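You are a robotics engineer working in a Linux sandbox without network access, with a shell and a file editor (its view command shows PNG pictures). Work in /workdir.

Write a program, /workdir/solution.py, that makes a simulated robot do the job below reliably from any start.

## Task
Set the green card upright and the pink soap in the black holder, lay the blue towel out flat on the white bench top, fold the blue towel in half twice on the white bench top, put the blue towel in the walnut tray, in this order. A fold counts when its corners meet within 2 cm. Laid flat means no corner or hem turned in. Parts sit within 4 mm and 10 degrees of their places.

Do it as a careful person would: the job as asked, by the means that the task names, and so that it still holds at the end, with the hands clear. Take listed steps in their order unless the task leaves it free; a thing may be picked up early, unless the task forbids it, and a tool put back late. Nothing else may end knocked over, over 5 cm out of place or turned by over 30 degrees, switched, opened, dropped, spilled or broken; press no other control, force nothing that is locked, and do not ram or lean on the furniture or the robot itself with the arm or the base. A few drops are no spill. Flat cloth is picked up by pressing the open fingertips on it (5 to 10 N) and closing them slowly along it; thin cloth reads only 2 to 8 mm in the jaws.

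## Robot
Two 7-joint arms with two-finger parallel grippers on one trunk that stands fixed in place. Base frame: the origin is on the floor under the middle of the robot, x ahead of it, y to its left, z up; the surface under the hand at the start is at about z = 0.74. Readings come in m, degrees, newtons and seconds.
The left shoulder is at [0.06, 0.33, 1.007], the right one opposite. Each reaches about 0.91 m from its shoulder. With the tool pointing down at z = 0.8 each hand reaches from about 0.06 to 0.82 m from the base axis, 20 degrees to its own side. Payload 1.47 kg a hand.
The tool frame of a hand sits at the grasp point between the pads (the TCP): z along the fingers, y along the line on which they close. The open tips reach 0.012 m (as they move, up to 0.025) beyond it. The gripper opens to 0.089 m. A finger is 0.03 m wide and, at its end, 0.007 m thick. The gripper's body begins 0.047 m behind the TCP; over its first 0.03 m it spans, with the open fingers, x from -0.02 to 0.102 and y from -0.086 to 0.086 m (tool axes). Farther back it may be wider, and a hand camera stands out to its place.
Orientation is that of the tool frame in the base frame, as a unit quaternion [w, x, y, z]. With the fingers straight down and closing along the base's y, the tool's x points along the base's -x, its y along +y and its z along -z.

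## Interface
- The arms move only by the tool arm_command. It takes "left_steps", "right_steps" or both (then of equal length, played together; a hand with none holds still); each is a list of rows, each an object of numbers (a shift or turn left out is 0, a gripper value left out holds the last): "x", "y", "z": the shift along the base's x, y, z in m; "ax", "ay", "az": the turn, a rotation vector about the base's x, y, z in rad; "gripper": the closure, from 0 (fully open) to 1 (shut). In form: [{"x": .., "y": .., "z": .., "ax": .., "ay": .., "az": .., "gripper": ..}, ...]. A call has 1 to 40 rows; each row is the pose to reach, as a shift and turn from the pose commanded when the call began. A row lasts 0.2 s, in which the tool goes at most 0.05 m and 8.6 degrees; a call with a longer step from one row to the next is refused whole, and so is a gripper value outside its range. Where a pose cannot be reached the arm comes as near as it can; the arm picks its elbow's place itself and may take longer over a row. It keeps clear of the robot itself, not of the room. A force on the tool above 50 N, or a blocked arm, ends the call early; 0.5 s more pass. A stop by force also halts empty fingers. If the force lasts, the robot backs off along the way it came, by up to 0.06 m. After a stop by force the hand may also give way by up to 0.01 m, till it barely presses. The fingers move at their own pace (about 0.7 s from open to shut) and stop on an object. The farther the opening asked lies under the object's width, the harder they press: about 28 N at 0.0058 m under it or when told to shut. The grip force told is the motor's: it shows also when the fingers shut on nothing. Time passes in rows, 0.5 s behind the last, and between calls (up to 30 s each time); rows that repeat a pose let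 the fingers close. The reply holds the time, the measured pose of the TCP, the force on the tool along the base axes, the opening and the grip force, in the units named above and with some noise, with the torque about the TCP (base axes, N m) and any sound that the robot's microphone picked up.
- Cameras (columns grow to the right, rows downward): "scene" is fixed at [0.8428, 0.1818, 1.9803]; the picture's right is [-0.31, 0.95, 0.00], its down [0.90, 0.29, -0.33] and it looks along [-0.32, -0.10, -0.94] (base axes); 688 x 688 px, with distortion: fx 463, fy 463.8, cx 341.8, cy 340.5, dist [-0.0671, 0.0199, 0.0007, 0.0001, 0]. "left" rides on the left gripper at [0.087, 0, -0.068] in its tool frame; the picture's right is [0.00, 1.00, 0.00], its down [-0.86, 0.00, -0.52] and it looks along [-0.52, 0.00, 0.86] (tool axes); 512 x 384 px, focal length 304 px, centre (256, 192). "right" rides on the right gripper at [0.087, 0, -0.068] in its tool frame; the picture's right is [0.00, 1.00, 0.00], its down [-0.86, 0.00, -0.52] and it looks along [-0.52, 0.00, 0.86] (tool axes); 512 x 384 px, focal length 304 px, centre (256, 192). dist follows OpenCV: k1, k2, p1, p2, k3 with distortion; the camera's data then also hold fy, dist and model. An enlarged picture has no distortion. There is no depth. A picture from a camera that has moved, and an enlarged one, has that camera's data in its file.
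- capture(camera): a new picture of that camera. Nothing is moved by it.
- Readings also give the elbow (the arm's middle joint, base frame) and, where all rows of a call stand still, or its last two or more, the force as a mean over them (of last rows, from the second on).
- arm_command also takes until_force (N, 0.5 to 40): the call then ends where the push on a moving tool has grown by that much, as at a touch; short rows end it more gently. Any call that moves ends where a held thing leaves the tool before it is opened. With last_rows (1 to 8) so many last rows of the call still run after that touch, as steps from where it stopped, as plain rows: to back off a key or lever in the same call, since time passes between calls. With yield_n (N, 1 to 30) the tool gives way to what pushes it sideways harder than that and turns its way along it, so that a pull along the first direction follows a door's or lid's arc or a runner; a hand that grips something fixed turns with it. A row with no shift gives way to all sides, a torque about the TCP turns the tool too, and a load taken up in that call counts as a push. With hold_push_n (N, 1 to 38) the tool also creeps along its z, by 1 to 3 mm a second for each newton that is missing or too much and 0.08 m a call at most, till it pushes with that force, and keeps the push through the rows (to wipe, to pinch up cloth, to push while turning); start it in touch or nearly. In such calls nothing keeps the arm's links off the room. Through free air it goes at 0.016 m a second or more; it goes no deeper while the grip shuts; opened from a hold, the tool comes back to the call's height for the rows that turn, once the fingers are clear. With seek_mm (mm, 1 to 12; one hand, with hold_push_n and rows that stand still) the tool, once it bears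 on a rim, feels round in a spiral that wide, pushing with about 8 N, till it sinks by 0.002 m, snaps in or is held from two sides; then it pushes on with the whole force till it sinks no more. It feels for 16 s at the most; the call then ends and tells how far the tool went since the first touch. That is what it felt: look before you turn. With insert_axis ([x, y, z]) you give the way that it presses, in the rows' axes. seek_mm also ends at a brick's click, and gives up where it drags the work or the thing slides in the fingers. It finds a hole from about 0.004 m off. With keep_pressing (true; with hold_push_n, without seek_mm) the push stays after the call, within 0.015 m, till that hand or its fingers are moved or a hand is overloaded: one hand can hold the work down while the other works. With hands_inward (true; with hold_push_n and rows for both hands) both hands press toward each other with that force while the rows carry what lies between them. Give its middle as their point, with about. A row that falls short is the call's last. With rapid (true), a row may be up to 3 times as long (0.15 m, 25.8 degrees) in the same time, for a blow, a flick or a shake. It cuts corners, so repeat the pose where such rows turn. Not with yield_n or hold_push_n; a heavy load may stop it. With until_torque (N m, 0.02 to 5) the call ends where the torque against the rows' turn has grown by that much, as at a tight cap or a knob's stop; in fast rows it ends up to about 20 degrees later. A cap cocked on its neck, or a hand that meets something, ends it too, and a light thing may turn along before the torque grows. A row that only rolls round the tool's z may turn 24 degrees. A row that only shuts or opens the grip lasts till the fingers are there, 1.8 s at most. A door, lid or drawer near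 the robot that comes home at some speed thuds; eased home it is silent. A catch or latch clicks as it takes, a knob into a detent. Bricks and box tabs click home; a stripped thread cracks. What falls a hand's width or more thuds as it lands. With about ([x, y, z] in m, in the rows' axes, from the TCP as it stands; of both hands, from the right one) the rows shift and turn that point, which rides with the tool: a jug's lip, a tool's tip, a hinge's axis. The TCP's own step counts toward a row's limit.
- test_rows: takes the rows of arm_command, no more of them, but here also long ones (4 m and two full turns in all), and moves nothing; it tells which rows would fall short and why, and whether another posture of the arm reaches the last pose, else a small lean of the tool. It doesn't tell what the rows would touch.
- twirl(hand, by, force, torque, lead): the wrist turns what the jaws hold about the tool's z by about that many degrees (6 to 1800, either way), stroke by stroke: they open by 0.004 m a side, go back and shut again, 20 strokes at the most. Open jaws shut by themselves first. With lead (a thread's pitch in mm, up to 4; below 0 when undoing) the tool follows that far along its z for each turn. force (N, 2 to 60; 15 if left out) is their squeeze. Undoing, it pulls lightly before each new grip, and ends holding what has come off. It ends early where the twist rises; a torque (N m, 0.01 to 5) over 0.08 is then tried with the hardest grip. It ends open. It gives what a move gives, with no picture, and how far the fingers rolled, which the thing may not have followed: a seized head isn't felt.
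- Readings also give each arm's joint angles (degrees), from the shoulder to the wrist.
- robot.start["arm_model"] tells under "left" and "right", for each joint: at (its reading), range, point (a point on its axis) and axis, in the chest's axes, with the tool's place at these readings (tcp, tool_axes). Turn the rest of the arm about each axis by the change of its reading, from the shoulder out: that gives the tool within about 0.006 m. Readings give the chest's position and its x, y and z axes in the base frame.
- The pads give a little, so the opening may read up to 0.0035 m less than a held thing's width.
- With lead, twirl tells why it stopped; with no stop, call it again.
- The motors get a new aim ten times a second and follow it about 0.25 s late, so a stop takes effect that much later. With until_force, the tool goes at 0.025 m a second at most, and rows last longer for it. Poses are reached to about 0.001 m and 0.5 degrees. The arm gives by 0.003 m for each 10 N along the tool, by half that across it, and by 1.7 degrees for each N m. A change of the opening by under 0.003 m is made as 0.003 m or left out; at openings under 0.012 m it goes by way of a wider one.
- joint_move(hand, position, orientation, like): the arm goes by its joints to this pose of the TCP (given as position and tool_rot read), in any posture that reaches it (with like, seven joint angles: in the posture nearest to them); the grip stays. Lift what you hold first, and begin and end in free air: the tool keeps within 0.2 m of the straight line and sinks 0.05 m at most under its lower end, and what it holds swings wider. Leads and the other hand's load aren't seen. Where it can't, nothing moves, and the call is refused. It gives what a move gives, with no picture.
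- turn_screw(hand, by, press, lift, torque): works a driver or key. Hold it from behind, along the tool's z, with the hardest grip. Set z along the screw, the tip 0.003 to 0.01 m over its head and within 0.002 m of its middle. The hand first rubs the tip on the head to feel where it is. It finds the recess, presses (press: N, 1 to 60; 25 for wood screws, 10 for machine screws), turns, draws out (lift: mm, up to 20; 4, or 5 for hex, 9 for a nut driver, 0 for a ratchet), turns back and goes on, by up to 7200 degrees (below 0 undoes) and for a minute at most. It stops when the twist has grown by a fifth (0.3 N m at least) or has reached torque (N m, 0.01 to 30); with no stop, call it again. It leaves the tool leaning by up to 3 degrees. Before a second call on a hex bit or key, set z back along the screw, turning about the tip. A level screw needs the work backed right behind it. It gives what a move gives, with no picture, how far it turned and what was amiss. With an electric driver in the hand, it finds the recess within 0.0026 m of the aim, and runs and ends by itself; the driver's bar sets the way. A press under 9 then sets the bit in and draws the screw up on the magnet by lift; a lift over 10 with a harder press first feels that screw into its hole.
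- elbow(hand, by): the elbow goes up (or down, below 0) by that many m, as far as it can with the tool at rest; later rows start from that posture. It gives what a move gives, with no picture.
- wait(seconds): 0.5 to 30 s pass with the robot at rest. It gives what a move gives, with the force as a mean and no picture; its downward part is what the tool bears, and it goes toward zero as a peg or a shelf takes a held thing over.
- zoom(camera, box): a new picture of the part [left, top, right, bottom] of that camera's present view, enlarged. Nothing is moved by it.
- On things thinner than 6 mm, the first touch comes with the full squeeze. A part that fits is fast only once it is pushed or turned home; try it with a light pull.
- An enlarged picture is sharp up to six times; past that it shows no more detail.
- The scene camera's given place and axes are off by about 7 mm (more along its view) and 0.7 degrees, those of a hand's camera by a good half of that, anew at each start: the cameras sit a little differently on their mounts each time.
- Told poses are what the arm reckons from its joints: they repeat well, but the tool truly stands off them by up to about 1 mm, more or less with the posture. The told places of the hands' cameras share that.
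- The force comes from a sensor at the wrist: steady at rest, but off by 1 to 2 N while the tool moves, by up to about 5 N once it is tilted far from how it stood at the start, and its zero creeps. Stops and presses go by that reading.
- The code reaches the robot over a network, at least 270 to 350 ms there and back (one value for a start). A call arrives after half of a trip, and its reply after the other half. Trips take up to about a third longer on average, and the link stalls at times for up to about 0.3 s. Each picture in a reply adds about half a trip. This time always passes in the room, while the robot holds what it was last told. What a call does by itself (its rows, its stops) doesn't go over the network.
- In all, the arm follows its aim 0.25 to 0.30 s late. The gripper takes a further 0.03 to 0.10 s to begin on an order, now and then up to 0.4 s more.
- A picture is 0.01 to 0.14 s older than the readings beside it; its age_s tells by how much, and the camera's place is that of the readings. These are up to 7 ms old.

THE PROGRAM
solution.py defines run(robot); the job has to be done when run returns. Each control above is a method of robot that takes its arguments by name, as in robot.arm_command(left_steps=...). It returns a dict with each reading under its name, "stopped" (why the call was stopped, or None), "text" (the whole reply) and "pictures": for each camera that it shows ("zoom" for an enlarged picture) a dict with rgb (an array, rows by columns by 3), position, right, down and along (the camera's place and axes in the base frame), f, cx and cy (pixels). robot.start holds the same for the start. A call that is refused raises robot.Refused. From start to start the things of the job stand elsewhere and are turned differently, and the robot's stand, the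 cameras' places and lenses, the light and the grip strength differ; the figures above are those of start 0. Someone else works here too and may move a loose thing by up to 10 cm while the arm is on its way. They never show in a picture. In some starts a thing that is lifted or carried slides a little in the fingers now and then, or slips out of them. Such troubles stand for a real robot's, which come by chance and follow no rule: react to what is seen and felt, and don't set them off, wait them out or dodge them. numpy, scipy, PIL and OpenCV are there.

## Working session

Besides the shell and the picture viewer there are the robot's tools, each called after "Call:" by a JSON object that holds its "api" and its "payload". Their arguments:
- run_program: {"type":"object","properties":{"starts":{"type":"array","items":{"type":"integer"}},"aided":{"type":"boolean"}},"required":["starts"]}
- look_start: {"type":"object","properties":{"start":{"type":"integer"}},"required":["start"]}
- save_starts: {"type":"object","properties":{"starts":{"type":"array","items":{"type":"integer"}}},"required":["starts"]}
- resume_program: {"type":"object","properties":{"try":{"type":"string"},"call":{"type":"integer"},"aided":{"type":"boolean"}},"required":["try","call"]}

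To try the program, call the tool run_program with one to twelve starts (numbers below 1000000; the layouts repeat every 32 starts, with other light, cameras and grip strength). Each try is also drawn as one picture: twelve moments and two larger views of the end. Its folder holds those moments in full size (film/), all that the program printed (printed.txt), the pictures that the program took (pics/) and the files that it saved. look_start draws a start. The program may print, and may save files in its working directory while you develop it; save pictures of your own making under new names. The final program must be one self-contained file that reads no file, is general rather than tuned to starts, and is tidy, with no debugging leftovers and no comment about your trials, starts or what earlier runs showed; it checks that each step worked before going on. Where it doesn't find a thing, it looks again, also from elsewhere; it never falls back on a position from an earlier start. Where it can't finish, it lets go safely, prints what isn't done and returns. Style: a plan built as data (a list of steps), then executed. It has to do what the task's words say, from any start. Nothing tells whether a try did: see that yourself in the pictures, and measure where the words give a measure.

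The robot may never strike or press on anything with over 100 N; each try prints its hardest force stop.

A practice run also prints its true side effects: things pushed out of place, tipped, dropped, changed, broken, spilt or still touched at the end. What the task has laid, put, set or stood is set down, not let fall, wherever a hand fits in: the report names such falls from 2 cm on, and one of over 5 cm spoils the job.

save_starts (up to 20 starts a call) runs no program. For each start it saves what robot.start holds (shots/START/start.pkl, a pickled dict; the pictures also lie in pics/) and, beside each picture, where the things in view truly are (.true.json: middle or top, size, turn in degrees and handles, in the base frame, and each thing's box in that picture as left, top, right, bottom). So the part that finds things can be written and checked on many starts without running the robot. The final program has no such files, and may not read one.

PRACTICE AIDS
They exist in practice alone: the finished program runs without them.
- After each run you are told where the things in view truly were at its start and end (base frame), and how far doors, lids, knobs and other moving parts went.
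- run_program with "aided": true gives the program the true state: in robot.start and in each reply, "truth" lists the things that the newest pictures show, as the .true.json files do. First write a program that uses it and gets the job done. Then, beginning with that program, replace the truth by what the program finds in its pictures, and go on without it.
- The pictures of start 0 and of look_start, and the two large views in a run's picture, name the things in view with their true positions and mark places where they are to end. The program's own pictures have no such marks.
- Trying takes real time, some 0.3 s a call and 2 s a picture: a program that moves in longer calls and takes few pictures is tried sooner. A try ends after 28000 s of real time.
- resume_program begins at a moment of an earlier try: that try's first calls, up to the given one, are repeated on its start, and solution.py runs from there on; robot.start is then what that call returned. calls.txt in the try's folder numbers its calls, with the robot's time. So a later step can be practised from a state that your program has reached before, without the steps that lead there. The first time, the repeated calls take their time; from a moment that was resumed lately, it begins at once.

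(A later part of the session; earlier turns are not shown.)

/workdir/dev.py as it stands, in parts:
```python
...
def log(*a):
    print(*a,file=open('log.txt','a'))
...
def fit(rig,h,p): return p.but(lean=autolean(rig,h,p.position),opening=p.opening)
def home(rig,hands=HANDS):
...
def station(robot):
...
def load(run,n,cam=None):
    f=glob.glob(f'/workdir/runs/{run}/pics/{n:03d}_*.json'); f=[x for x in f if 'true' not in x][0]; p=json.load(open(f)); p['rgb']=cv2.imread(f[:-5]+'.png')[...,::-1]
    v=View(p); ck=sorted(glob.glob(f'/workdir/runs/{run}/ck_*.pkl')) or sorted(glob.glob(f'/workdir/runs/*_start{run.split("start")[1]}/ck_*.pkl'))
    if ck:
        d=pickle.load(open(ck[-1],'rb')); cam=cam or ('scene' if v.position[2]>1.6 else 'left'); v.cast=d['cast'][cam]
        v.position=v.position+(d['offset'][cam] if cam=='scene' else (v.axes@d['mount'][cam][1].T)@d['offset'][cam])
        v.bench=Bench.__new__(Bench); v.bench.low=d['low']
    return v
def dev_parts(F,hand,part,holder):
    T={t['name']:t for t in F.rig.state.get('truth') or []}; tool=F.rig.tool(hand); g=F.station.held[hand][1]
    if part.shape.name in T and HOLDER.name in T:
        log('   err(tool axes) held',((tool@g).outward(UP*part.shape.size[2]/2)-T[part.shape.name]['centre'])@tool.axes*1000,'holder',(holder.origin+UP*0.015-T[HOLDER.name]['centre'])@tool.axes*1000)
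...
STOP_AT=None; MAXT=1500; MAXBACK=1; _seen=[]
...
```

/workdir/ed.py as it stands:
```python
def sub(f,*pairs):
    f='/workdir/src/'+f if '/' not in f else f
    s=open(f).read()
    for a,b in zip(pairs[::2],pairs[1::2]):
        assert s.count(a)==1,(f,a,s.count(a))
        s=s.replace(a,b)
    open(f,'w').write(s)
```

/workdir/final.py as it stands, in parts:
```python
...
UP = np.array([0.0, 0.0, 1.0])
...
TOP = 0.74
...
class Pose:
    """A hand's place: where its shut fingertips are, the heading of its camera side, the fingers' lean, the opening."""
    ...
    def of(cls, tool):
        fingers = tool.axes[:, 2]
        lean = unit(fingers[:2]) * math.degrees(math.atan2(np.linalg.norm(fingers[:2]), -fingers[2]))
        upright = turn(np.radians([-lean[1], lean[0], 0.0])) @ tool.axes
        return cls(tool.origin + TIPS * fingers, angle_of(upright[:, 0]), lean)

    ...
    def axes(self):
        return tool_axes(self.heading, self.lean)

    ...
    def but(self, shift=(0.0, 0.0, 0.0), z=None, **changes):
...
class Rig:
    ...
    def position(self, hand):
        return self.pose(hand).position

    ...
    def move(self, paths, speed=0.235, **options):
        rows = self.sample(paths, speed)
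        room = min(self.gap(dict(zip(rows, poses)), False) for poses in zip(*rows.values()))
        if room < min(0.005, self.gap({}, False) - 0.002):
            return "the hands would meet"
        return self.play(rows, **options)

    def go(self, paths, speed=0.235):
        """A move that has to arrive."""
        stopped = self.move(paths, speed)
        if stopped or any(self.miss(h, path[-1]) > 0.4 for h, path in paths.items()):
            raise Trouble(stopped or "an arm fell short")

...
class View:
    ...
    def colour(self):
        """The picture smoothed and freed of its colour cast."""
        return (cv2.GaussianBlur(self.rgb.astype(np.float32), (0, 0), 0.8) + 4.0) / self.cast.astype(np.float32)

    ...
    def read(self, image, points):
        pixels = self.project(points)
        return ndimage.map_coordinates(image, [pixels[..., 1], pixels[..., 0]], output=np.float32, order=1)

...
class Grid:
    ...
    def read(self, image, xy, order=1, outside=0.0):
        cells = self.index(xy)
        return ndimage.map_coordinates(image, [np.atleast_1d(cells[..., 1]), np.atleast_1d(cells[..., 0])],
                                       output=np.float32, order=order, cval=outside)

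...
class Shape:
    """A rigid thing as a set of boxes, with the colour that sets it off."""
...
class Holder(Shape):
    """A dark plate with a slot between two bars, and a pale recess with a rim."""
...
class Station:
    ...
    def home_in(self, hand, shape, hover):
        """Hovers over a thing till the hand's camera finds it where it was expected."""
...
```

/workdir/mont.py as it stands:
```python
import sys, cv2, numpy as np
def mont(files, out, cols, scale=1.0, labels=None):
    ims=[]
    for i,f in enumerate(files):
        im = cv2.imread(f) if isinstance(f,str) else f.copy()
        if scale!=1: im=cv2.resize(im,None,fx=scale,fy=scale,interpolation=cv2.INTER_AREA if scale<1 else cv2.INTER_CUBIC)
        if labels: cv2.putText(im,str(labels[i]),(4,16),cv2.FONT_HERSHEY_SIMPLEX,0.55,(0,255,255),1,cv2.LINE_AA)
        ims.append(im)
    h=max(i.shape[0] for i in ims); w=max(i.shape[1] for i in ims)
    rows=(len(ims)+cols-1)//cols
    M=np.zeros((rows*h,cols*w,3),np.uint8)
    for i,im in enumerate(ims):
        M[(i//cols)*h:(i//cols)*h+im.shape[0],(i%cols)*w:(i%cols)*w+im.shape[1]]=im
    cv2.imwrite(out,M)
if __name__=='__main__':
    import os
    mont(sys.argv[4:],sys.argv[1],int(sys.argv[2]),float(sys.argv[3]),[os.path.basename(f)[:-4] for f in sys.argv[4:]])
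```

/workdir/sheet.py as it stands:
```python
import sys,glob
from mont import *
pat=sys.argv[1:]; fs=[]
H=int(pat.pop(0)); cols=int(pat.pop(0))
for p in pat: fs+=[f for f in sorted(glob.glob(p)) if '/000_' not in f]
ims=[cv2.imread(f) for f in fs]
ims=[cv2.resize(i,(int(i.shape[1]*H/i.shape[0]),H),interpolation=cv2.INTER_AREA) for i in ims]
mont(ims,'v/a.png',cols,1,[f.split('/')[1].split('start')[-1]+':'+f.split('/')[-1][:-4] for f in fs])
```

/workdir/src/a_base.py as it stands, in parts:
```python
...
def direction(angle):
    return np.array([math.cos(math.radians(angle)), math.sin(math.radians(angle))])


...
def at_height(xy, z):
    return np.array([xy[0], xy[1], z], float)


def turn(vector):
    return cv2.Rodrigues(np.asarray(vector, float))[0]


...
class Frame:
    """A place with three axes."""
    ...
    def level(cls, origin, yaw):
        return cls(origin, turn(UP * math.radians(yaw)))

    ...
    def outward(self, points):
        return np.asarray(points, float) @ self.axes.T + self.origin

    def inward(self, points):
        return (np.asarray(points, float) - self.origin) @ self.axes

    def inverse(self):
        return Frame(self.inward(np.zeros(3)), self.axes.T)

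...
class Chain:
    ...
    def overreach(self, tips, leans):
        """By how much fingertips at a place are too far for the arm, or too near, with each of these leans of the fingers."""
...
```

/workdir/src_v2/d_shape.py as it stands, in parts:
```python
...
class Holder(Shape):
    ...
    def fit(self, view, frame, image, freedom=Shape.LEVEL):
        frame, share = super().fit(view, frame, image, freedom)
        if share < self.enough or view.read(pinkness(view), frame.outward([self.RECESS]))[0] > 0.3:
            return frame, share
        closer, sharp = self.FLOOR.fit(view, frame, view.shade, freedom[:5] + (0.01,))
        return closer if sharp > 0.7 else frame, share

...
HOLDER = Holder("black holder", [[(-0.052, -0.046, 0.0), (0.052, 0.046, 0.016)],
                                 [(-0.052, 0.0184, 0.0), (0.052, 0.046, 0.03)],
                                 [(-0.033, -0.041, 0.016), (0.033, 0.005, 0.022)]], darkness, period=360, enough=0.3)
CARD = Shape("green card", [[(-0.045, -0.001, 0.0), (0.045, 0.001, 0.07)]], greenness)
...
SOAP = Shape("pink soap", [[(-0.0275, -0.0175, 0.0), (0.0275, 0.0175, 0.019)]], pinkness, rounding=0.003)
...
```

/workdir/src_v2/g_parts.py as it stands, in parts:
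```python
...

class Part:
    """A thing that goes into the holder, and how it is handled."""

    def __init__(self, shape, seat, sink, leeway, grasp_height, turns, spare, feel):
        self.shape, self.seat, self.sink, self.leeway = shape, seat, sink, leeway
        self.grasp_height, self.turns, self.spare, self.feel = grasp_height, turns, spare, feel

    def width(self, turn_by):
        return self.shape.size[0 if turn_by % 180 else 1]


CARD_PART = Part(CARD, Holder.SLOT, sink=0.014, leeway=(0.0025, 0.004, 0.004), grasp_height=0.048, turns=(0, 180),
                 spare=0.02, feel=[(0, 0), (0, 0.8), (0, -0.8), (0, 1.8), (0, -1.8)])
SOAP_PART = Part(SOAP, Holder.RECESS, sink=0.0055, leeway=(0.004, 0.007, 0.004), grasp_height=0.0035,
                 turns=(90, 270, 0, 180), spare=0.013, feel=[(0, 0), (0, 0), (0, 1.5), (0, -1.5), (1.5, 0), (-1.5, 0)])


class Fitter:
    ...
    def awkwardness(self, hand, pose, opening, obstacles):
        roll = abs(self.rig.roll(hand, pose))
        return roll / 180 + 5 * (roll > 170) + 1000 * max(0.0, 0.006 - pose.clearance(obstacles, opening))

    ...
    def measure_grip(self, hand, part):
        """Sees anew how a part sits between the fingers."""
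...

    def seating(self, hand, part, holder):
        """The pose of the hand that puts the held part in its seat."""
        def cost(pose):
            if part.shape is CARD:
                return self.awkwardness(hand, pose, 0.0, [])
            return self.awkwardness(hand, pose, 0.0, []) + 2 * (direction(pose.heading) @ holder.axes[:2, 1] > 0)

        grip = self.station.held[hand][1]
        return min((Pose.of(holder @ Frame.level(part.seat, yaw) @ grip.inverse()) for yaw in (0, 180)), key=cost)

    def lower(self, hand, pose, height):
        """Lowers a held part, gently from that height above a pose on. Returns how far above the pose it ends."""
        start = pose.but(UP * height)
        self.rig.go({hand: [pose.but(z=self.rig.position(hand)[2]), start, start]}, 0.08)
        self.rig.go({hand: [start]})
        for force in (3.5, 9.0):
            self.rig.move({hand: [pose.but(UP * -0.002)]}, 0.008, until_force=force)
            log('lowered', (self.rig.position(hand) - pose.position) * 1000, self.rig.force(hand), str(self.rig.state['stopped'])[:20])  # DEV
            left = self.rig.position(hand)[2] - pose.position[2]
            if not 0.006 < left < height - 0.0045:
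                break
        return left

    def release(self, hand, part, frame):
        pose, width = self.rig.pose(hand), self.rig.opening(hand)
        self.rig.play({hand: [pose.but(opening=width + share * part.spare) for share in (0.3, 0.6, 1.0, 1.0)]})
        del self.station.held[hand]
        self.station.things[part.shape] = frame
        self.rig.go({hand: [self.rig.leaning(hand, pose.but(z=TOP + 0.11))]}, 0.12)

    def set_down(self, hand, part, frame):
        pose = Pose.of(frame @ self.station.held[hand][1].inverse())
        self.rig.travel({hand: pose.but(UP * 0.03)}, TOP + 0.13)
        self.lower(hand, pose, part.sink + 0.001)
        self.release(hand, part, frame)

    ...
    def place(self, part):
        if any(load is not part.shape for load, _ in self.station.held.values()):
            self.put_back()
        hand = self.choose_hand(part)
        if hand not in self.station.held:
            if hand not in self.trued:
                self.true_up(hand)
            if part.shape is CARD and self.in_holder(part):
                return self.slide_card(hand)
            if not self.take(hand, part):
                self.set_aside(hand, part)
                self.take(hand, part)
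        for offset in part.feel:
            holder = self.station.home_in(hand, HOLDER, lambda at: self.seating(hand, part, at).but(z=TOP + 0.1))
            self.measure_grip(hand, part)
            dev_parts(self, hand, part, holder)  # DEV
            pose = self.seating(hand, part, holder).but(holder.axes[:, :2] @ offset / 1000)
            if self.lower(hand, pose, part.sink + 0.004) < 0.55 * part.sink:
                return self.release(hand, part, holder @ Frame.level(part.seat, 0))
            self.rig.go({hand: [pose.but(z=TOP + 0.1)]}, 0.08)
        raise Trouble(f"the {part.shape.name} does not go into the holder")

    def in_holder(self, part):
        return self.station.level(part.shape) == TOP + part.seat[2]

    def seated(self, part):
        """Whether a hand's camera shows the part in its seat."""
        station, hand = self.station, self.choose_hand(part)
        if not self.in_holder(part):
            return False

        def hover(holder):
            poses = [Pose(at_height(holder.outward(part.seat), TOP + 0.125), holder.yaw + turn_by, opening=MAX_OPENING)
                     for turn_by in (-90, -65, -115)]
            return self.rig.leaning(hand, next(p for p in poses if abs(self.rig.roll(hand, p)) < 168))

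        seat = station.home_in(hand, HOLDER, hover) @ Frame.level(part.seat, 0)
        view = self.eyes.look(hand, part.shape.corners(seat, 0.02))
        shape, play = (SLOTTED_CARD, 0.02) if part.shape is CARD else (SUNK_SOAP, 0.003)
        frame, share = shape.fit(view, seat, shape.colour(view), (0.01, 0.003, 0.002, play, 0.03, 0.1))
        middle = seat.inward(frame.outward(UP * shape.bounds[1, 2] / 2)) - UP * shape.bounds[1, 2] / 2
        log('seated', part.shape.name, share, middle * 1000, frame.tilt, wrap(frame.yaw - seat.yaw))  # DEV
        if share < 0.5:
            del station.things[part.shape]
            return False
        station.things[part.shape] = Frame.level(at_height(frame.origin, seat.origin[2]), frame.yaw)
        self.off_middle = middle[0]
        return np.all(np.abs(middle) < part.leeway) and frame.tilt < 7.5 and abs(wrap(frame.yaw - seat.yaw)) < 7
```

```bash
cd /workdir && python3 sheet.py 380 3 'runs/132_start10/pics/0[56][0349]_zoom.png' 'runs/132_start10/pics/071_zoom.png' && ls runs/132_start10/pics/0[56][0349]_zoom.png
```

```text
runs/132_start10/pics/050_zoom.png
runs/132_start10/pics/054_zoom.png
runs/132_start10/pics/059_zoom.png
runs/132_start10/pics/063_zoom.png
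runs/132_start10/pics/064_zoom.png
```

View /workdir/v/a.png

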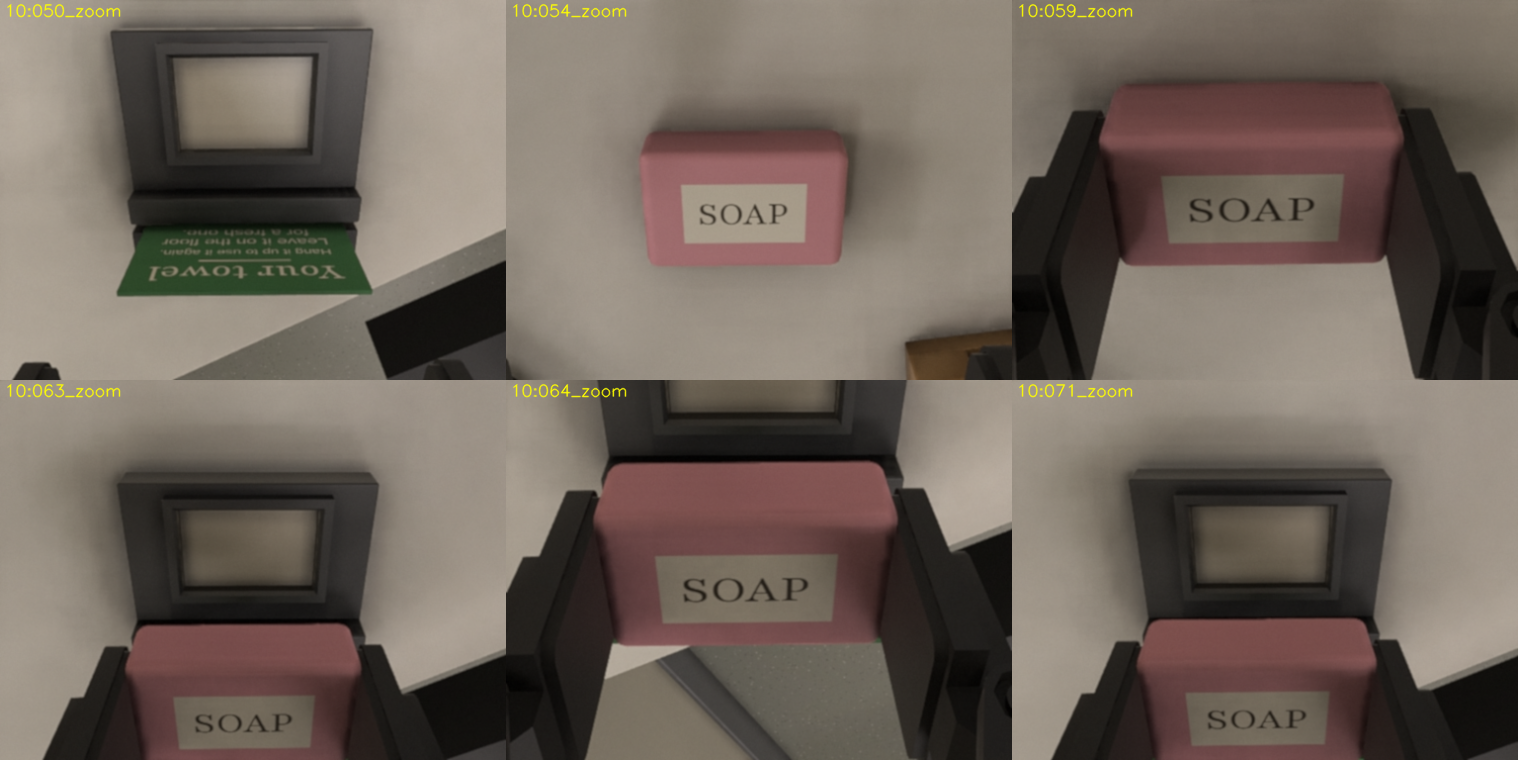

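```bash
cd /workdir && sed -n 1,205p src/c_view.py
```

```text
# ---------------------------------------------------------------- pictures

class View:
    """A picture with its camera."""

    def __init__(self, picture):
        self.rgb = np.ascontiguousarray(picture["rgb"])
        self.position = np.array(picture["position"], float)
        told = np.column_stack([picture["right"], picture["down"], picture["along"]])
        self.axes = Rotation.from_matrix(told).as_matrix()
        self.focal = np.array([picture["f"], picture.get("fy", picture["f"])], float)
        self.centre = np.array([picture["cx"], picture["cy"]], float) - 0.5
        self.dist = np.array(picture["dist"], float) if "dist" in picture else None
        self.size = np.array(self.rgb.shape[1::-1])
        self.clear = np.ones(self.rgb.shape[:2], np.uint8)
        self.cast = np.ones(3)

    def hide(self, points):
        """Marks the part of the picture that a convex solid covers."""
        hull = cv2.convexHull(np.round(np.clip(self.project(points), -1e4, 1e4)).astype(np.int32))
        cv2.fillConvexPoly(self.clear, hull, 0)

    @cached_property
    def colour(self):
        """The picture smoothed and freed of its colour cast."""
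        return (cv2.GaussianBlur(self.rgb.astype(np.float32), (0, 0), 0.8) + 4.0) / self.cast.astype(np.float32)

    @cached_property
    def red(self):
        return np.log(self.colour[..., 0] / self.colour[..., 1])

    @cached_property
    def blue(self):
        return np.log(self.colour[..., 2] / self.colour[..., 1])

    @cached_property
    def shade(self):
        """Brightness as a share of the brightness round about."""
        bright = self.colour.max(-1)
        step = max(1, round(0.006 * self.focal[0] * abs(self.axes[2, 2]) / (self.position[2] - TOP)))
        coarse = cv2.resize(bright, tuple((self.size // step).tolist()), interpolation=cv2.INTER_AREA)
        around = ndimage.gaussian_filter(ndimage.grey_closing(coarse, 25, mode="nearest"), 3, mode="nearest")
        return bright / cv2.resize(around, tuple(self.size.tolist()))

    def read(self, image, points):
        pixels = self.project(points)
        return ndimage.map_coordinates(image, [pixels[..., 1], pixels[..., 0]], output=np.float32, order=1)

    def project(self, points):
        local = (np.asarray(points, float) - self.position) @ self.axes
        flat = local[..., :2] / np.maximum(local[..., 2:], 1e-4)
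        if self.dist is not None:
            k1, k2, p1, p2, k3 = self.dist
            x, y = flat[..., 0], flat[..., 1]
            r2 = np.minimum(x * x + y * y, 1.5)
            radial = 1 + r2 * (k1 + r2 * (k2 + r2 * k3))
            flat = np.stack([x * radial + 2 * p1 * x * y + p2 * (r2 + 2 * x * x),
                             y * radial + p1 * (r2 + 2 * y * y) + 2 * p2 * x * y], -1)
        return flat * self.focal + self.centre

    def rays(self, pixels):
        flat = (np.asarray(pixels, float) - self.centre) / self.focal
        if self.dist is not None:
            flat = cv2.undistortPoints(flat.reshape(-1, 1, 2), np.eye(3), self.dist).reshape(flat.shape)
        return np.concatenate([flat, np.ones_like(flat[..., :1])], -1) @ self.axes.T

    def onto(self, pixels, z):
        """Where the rays of these pixels meet the level z."""
        rays = self.rays(pixels)
        return self.position + rays * ((z - self.position[2]) / rays[..., 2:])

    def inside(self, pixels, margin=0):
        return np.all((pixels >= margin) & (pixels <= self.size - 1 - margin), -1)


class Grid:
    """A level raster: columns run along x and rows along y."""

    def __init__(self, low, high, cell):
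        self.low, self.cell = np.array(low, float), cell
        self.shape = tuple(np.ceil((np.array(high) - self.low) / cell).astype(int)[::-1])

    def place(self, cells):
        return self.low + np.asarray(cells, float) * self.cell

    def index(self, xy):
        return (np.asarray(xy, float)[..., :2] - self.low) / self.cell

    def places(self, mask):
        return self.place(np.argwhere(mask)[:, ::-1])

    def read(self, image, xy, order=1, outside=0.0):
        cells = self.index(xy)
        return ndimage.map_coordinates(image, [np.atleast_1d(cells[..., 1]), np.atleast_1d(cells[..., 0])],
                                       output=np.float32, order=order, cval=outside)

    def from_above(self, view, z, image=None):
        """The picture laid onto the level z, and where it has pixels."""
        rows, columns = np.mgrid[:self.shape[0], :self.shape[1]]
        points = np.dstack([self.place(np.dstack([columns, rows])), np.full(self.shape, z)])
        pixels = view.project(points).astype(np.float32)
        laid = cv2.remap(view.rgb if image is None else image, pixels[..., 0], pixels[..., 1], cv2.INTER_LINEAR)
        return laid, view.inside(pixels)


class Bench:
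    """The bench top's rectangle."""

    SIZE = np.array([0.69, 1.39])

    def __init__(self, view):
        grid = Grid((-0.1, -1.5), (1.4, 1.5), 0.005)
        laid, seen = grid.from_above(view, TOP)
        light = laid.mean(-1) / np.percentile(laid[seen], 85)
        seen = ndimage.binary_erosion(seen, iterations=5)
        depth, length = np.round(self.SIZE / grid.cell).astype(int)
        rises = [np.clip(4 * ndimage.gaussian_filter(light, 1.6, order=order), -0.2, 0.2) * seen
                 for order in ((0, 1), (1, 0))]
        sides, ends = np.cumsum(rises[0], 0), np.cumsum(rises[1], 1)
        sides, ends = sides[length:] - sides[:-length], ends[:, depth:] - ends[:, :-depth]
        score = sides[:, :-depth] - 0.3 * sides[:, depth:] + ends[:-length] - ends[length:]
        self.low = grid.place(np.unravel_index(np.argmax(score), score.shape)[::-1])

    @property
    def high(self):
        return self.low + self.SIZE

    def margin(self, points):
        """How far inside the edge these points lie."""
        xy = np.asarray(points)[..., :2]
        return np.minimum(xy - self.low, self.high - xy).min(-1)


class Eyes:
    """The three cameras, with what has been learnt of their colour casts and mounts."""

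    FINGERTIPS = np.array([[0.0124, -0.0506, 0.012], [0.0124, 0.0506, 0.012]])

    def __init__(self, rig, pictures):
        self.rig = rig
        self.whole = {camera: View(picture) for camera, picture in pictures.items()}
        self.mount = {h: rig.tool(h).inverse() @ Frame(self.whole[h].position, self.whole[h].axes) for h in HANDS}
        self.cast = {camera: np.ones(3) for camera in pictures}
        self.offset = {camera: np.zeros(3) for camera in pictures}

    def correct(self, camera, view):
        view.cast = self.cast[camera]
        if camera == "scene":
            view.position = view.position + self.offset[camera]
            for solid in self.rig.solids("left") + self.rig.solids("right"):
                view.hide(solid)
            return view
        tool, opening = self.rig.tool(camera), self.rig.opening(camera)
        view.position = view.position + tool.axes @ self.offset[camera]
        for side in (-1, 1):
            inner, tip = side * (opening / 2 - 0.001), tip_reach(opening) + 0.001
            end = box_corners([(-0.017, inner, -0.035), (0.017, inner + side * 0.011, tip)])
            knuckle = box_corners([(-0.02, inner, -0.045), (0.02, inner + side * 0.035, -0.028)])
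            view.hide(tool.outward(np.vstack([end, knuckle])))
        return view

    def look(self, camera, points=None):
        """A new picture, enlarged to the part that holds these points."""
        if points is None:
            return self.correct(camera, View(self.rig.call("capture", camera=camera)["pictures"][camera]))
        whole = copy(self.whole[camera])
        if camera in HANDS:
            frame = self.rig.tool(camera) @ self.mount[camera]
            whole.position, whole.axes = frame.origin, frame.axes
        pixels = np.clip(whole.project(points), 0, whole.size)
        size = whole.size * np.clip(np.max(np.ptp(pixels, axis=0) / whole.size), 1 / 6, 1.0)
        low = np.clip((pixels.min(0) + pixels.max(0) - size) / 2, 0, whole.size - size)
        reply = self.rig.call("zoom", camera=camera, box=np.round(np.r_[low, low + size]).astype(int).tolist())
        return self.correct(camera, View(reply["pictures"]["zoom"]))

    def balance(self, camera, view, points):
        """Takes the colour seen at these points for white."""
        pixels = np.round(view.project(points)).astype(int)
        columns, rows = pixels[view.inside(pixels)].T
        white = np.median(view.rgb[rows, columns], axis=0) + 4.0
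        self.cast[camera] = white / white[1]

    def gauge(self, hand, view):
        """Finds the camera's true place on the hand from the open fingertips, seen against the bare bench."""
        tool, rays = self.rig.tool(hand), []
        for tip in self.FINGERTIPS:
            low = np.round(view.project(tool.outward(tip))).astype(int) - [45, 35]
            part = view.rgb[low[1]:low[1] + 70, low[0]:low[0] + 90].max(-1).astype(np.float32)
            part = cv2.resize(part, None, fx=4, fy=4, interpolation=cv2.INTER_LINEAR)
            labels = ndimage.label(part < (np.percentile(part, 2) + np.median(part)) / 2)[0]
            dark = labels == np.argmax(np.bincount(labels[-1, 60:-60], minlength=2)[1:]) + 1
            top = np.argmax(dark.sum(1) > 24)
            if not 8 < top < 260 or not 40 < dark[top + 7].sum() < 120:
                return False
            pixel = np.array([np.argwhere(dark[top + 2:top + 8])[:, 1].mean() + 0.5, top]) / 4 - 0.5 + low
            rays.append(unit(view.rays(pixel) @ tool.axes))
        normals = np.array([np.eye(3) - np.outer(ray, ray) for ray in rays])
        gaps = np.einsum("nij,nj->ni", normals, self.FINGERTIPS - tool.inward(view.position))
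        offset = np.linalg.solve(normals.sum(0), gaps.sum(0))
        if np.linalg.norm(offset) > 0.025 or np.abs(normals @ offset - gaps).max() > 0.0015:
            return False
        self.offset[hand] = self.offset[hand] + offset
        return True
```

```bash
cd /workdir && cat > t31.py <<'EOF'
exec(open('/workdir/dev.py').read())
run='132_start10'
for n in (63,71,80,88,96):
    v=load(run,n)
    T=Frame.level((0.339,0.468,TOP),61)
    col=HOLDER.colour(v)
    f0,s0=Shape.fit(HOLDER,v,T,col)
    f1,s1=HOLDER.FLOOR.fit(v,f0,v.shade,Shape.LEVEL[:5]+(0.01,))
    f2,s2=HOLDER.FLOOR.fit(v,T,v.shade,Shape.LEVEL[:5]+(0.01,))
    print(n,T.inward(f0.origin)*1000,round(s0,2),round(f0.yaw,2),T.inward(f1.origin)*1000,round(s1,2),round(f1.yaw,2),T.inward(f2.origin)*1000,round(s2,2),round(f2.yaw,2), v.read(v.shade,T.outward([Holder.RECESS])))
EOF
python3 t31.py; python3 sheet.py 380 3 'runs/132_start10/pics/080_zoom.png' 'runs/132_start10/pics/088_zoom.png' 'runs/132_start10/pics/096_zoom.png'
```

```text
63 [1.7361 0.1291 0.0002] 0.58 61.16 [ 1.8587 -0.3312  0.0002] 0.62 61.23 [ 1.8963 -0.3277 -0.    ] 0.62 61.09 [0.6769]
71 [1.753  0.1161 0.0003] 0.6 61.22 [ 1.8539 -0.1426  0.0003] 0.64 61.29 [ 1.8996 -0.1656 -0.    ] 0.64 61.12 [0.6891]
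80 [1.573  4.2566 0.0002] 0.41 61.35 [ 1.8306 -0.4392  0.0002] 0.61 61.37 [ 1.8969 -0.4504 -0.    ] 0.6 61.15 [0.6578]
88 [1.6241 3.9565 0.0003] 0.47 61.28 [ 1.7467 -0.2129  0.0003] 0.65 61.3 [ 1.8182 -0.2108 -0.    ] 0.65 61.09 [0.667]
96 [1.7476 4.0579 0.0002] 0.47 61.31 [ 1.9834 -0.1379  0.0002] 0.64 61.32 [ 2.0553 -0.1484 -0.    ] 0.64 61.1 [0.698]
```

```bash
cd /workdir && cat > e2.py <<'EOF'
from ed import sub
sub('d_shape.py','return closer if sharp > 0.7 else frame, share','return closer if sharp > np.clip(share, 0.45, 0.7) - 0.05 else frame, share')
sub('g_parts.py',
'''class Part:
    """A thing that goes into the holder, and how it is handled."""

    def __init__(self, shape, seat, sink, leeway, grasp_height, turns, spare, feel):
        self.shape, self.seat, self.sink, self.leeway = shape, seat, sink, leeway
        self.grasp_height, self.turns, self.spare, self.feel = grasp_height, turns, spare, feel
''','''class Part:
    """A thing that goes into the holder, and how it is handled."""

    def __init__(self, shape, seat, sink, leeway, grasp_height, turns, spare):
        self.shape, self.seat, self.sink, self.leeway = shape, seat, sink, leeway
        self.grasp_height, self.turns, self.spare = grasp_height, turns, spare
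''',
'''grasp_height=0.048, turns=(0, 180),
                 spare=0.02, feel=[(0, 0), (0, 0.8), (0, -0.8), (0, 1.8), (0, -1.8)])
SOAP_PART = Part(SOAP, Holder.RECESS, sink=0.0055, leeway=(0.004, 0.007, 0.004), grasp_height=0.0035,
                 turns=(90, 270, 0, 180), spare=0.013, feel=[(0, 0), (0, 0), (0, 1.5), (0, -1.5), (1.5, 0), (-1.5, 0)])
''','''grasp_height=0.039, turns=(0, 180), spare=0.02)
SOAP_PART = Part(SOAP, Holder.RECESS, sink=0.0055, leeway=(0.004, 0.007, 0.006), grasp_height=0.0035,
                 turns=(90, 270, 0, 180), spare=0.013)
''',
'''    def seating(self, hand, part, holder):
        """The pose of the hand that puts the held part in its seat."""
        def cost(pose):
            if part.shape is CARD:
                return self.awkwardness(hand, pose, 0.0, [])
            return self.awkwardness(hand, pose, 0.0, []) + 2 * (direction(pose.heading) @ holder.axes[:2, 1] > 0)

        grip = self.station.held[hand][1]
        return min((Pose.of(holder @ Frame.level(part.seat, yaw) @ grip.inverse()) for yaw in (0, 180)), key=cost)

    def lower(self, hand, pose, height):
        """Lowers a held part, gently from that height above a pose on. Returns how far above the pose it ends."""
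        start = pose.but(UP * height)
        self.rig.go({hand: [pose.but(z=self.rig.position(hand)[2]), start, start]}, 0.08)
        self.rig.go({hand: [start]})
        for force in (3.5, 9.0):
            self.rig.move({hand: [pose.but(UP * -0.002)]}, 0.008, until_force=force)
            log('lowered', (self.rig.position(hand) - pose.position) * 1000, self.rig.force(hand), str(self.rig.state['stopped'])[:20])  # DEV
            left = self.rig.position(hand)[2] - pose.position[2]
            if not 0.006 < left < height - 0.0045:
                break
        return left
''','''    def holding_at(self, hand, frame):
        """The pose of the hand that puts the held part there."""
        return Pose.of(frame @ self.station.held[hand][1].inverse())

    def seat(self, hand, part, holder):
        """The held part's frame in its seat, the way round that suits the hand."""
        def cost(frame):
            pose = self.holding_at(hand, frame)
            return self.awkwardness(hand, pose, 0.0, []) + 2 * (part.shape is SOAP and direction(pose.heading) @ holder.axes[:2, 1] > 0)

        return min((holder @ Frame.level(part.seat, yaw) for yaw in (0, 180)), key=cost)

    def press(self, hand, pose, force):
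        """Goes slowly to just under a pose, or till the push has grown by that force. Returns how far above the pose it ends."""
        self.rig.move({hand: [pose.but(UP * -0.002)]}, 0.008, until_force=force)
        log('lowered', force, (self.rig.position(hand) - pose.position) * 1000, self.rig.force(hand), str(self.rig.state['stopped'])[:20])  # DEV
        return self.rig.position(hand)[2] - pose.position[2]

    def lower(self, hand, pose, height):
        """Lowers a held part, gently from that height above a pose on. Returns how far above the pose it ends."""
        now, start = self.rig.pose(hand), pose.but(UP * height)
        top = max(now.position[2], start.position[2])
        self.rig.go({hand: [now.but(z=top), start.but(z=top), start, start]}, 0.08)
        self.rig.go({hand: [start]})
        return self.press(hand, pose, 3.5)

    def insert_card(self, hand, seat):
        """Feels for the slot with one corner of the tilted card, then rights the card into it. Returns whether it went home."""
        def pose(end, y, z, tilt=8.0):
            corner = np.array([end * CARD.size[0] / 2, 0.0, 0.0])
            pivot = Frame(corner + (0.0, y, z), turn((0.0, math.radians(end * tilt), 0.0)))
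            return self.holding_at(hand, seat @ pivot @ Frame.level(-corner, 0))

        def strain(end):
            return self.rig.chain[hand].overreach(pose(end, 0.0, 0.0).position, pose(end, 0.0, 0.0).lean)

        near, sink = np.sign(self.station.held[hand][1].axes[0, 0]), CARD_PART.sink
        end = min((near, -near), key=strain)
        rim = sink + self.lower(hand, pose(end, 0.005, sink - 0.002), 0.02) - 0.002
        for y in 0.0008 * np.array([0, 1, -1, 2, -2, 3, -3, 4, -4]):
            if self.lower(hand, pose(end, y, rim - 0.005), 0.008) < 0.001:
                return any(self.press(hand, pose(end, y, rim - sink, 0.0), force) < 0.003 for force in (3.5, 9.0))
        return False

    def insert_soap(self, hand, seat):
        """Tries round the seat; where the soap's rounded edge is already past the rim, a push takes it home. Returns whether."""
        for offset in [(0, 0), (1, 0), (-1, 0), (0, 1), (0, -1), (1, 1), (-1, -1), (1, -1), (-1, 1)]:
            pose = self.holding_at(hand, seat @ Frame.level(at_height(offset, 0.0) * 0.0016, 0))
            left = self.lower(hand, pose, SOAP_PART.sink + 0.004)
            if left < 0.002 or left < SOAP_PART.sink and self.press(hand, pose, 10.0) < 0.003:
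                return True
        return False
''',
'''        pose = Pose.of(frame @ self.station.held[hand][1].inverse())
        self.rig.travel''','''        pose = self.holding_at(hand, frame)
        self.rig.travel''',
'''        for offset in part.feel:
            holder = self.station.home_in(hand, HOLDER, lambda at: self.seating(hand, part, at).but(z=TOP + 0.1))
            self.measure_grip(hand, part)
            dev_parts(self, hand, part, holder)  # DEV
            pose = self.seating(hand, part, holder).but(holder.axes[:, :2] @ offset / 1000)
            if self.lower(hand, pose, part.sink + 0.004) < 0.55 * part.sink:
                return self.release(hand, part, holder @ Frame.level(part.seat, 0))
            self.rig.go({hand: [pose.but(z=TOP + 0.1)]}, 0.08)
''','''        insert = self.insert_card if part.shape is CARD else self.insert_soap
        for _ in range(2):
            holder = self.station.home_in(hand, HOLDER, lambda at: self.holding_at(hand, self.seat(hand, part, at)).but(z=TOP + 0.1))
            self.measure_grip(hand, part)
            dev_parts(self, hand, part, holder)  # DEV
            seat = self.seat(hand, part, holder)
            if insert(hand, seat):
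                return self.release(hand, part, seat)
            self.rig.go({hand: [self.rig.pose(hand).but(z=TOP + 0.1)]}, 0.08)
''',
'''        if not self.in_holder(part):
            return False
''','''        if station.held or not self.in_holder(part):
            return False
''')
EOF
python3 e2.py && python3 build.py && python3 chk.py; cat > solution.py <<'EOF'
exec(open('/workdir/dev.py').read())
MAXT=400; STOP_AT=3
EOF
```

```text
2225 lines
undefined set()
unused []
unused stores {'_'} set()
longest 143
```

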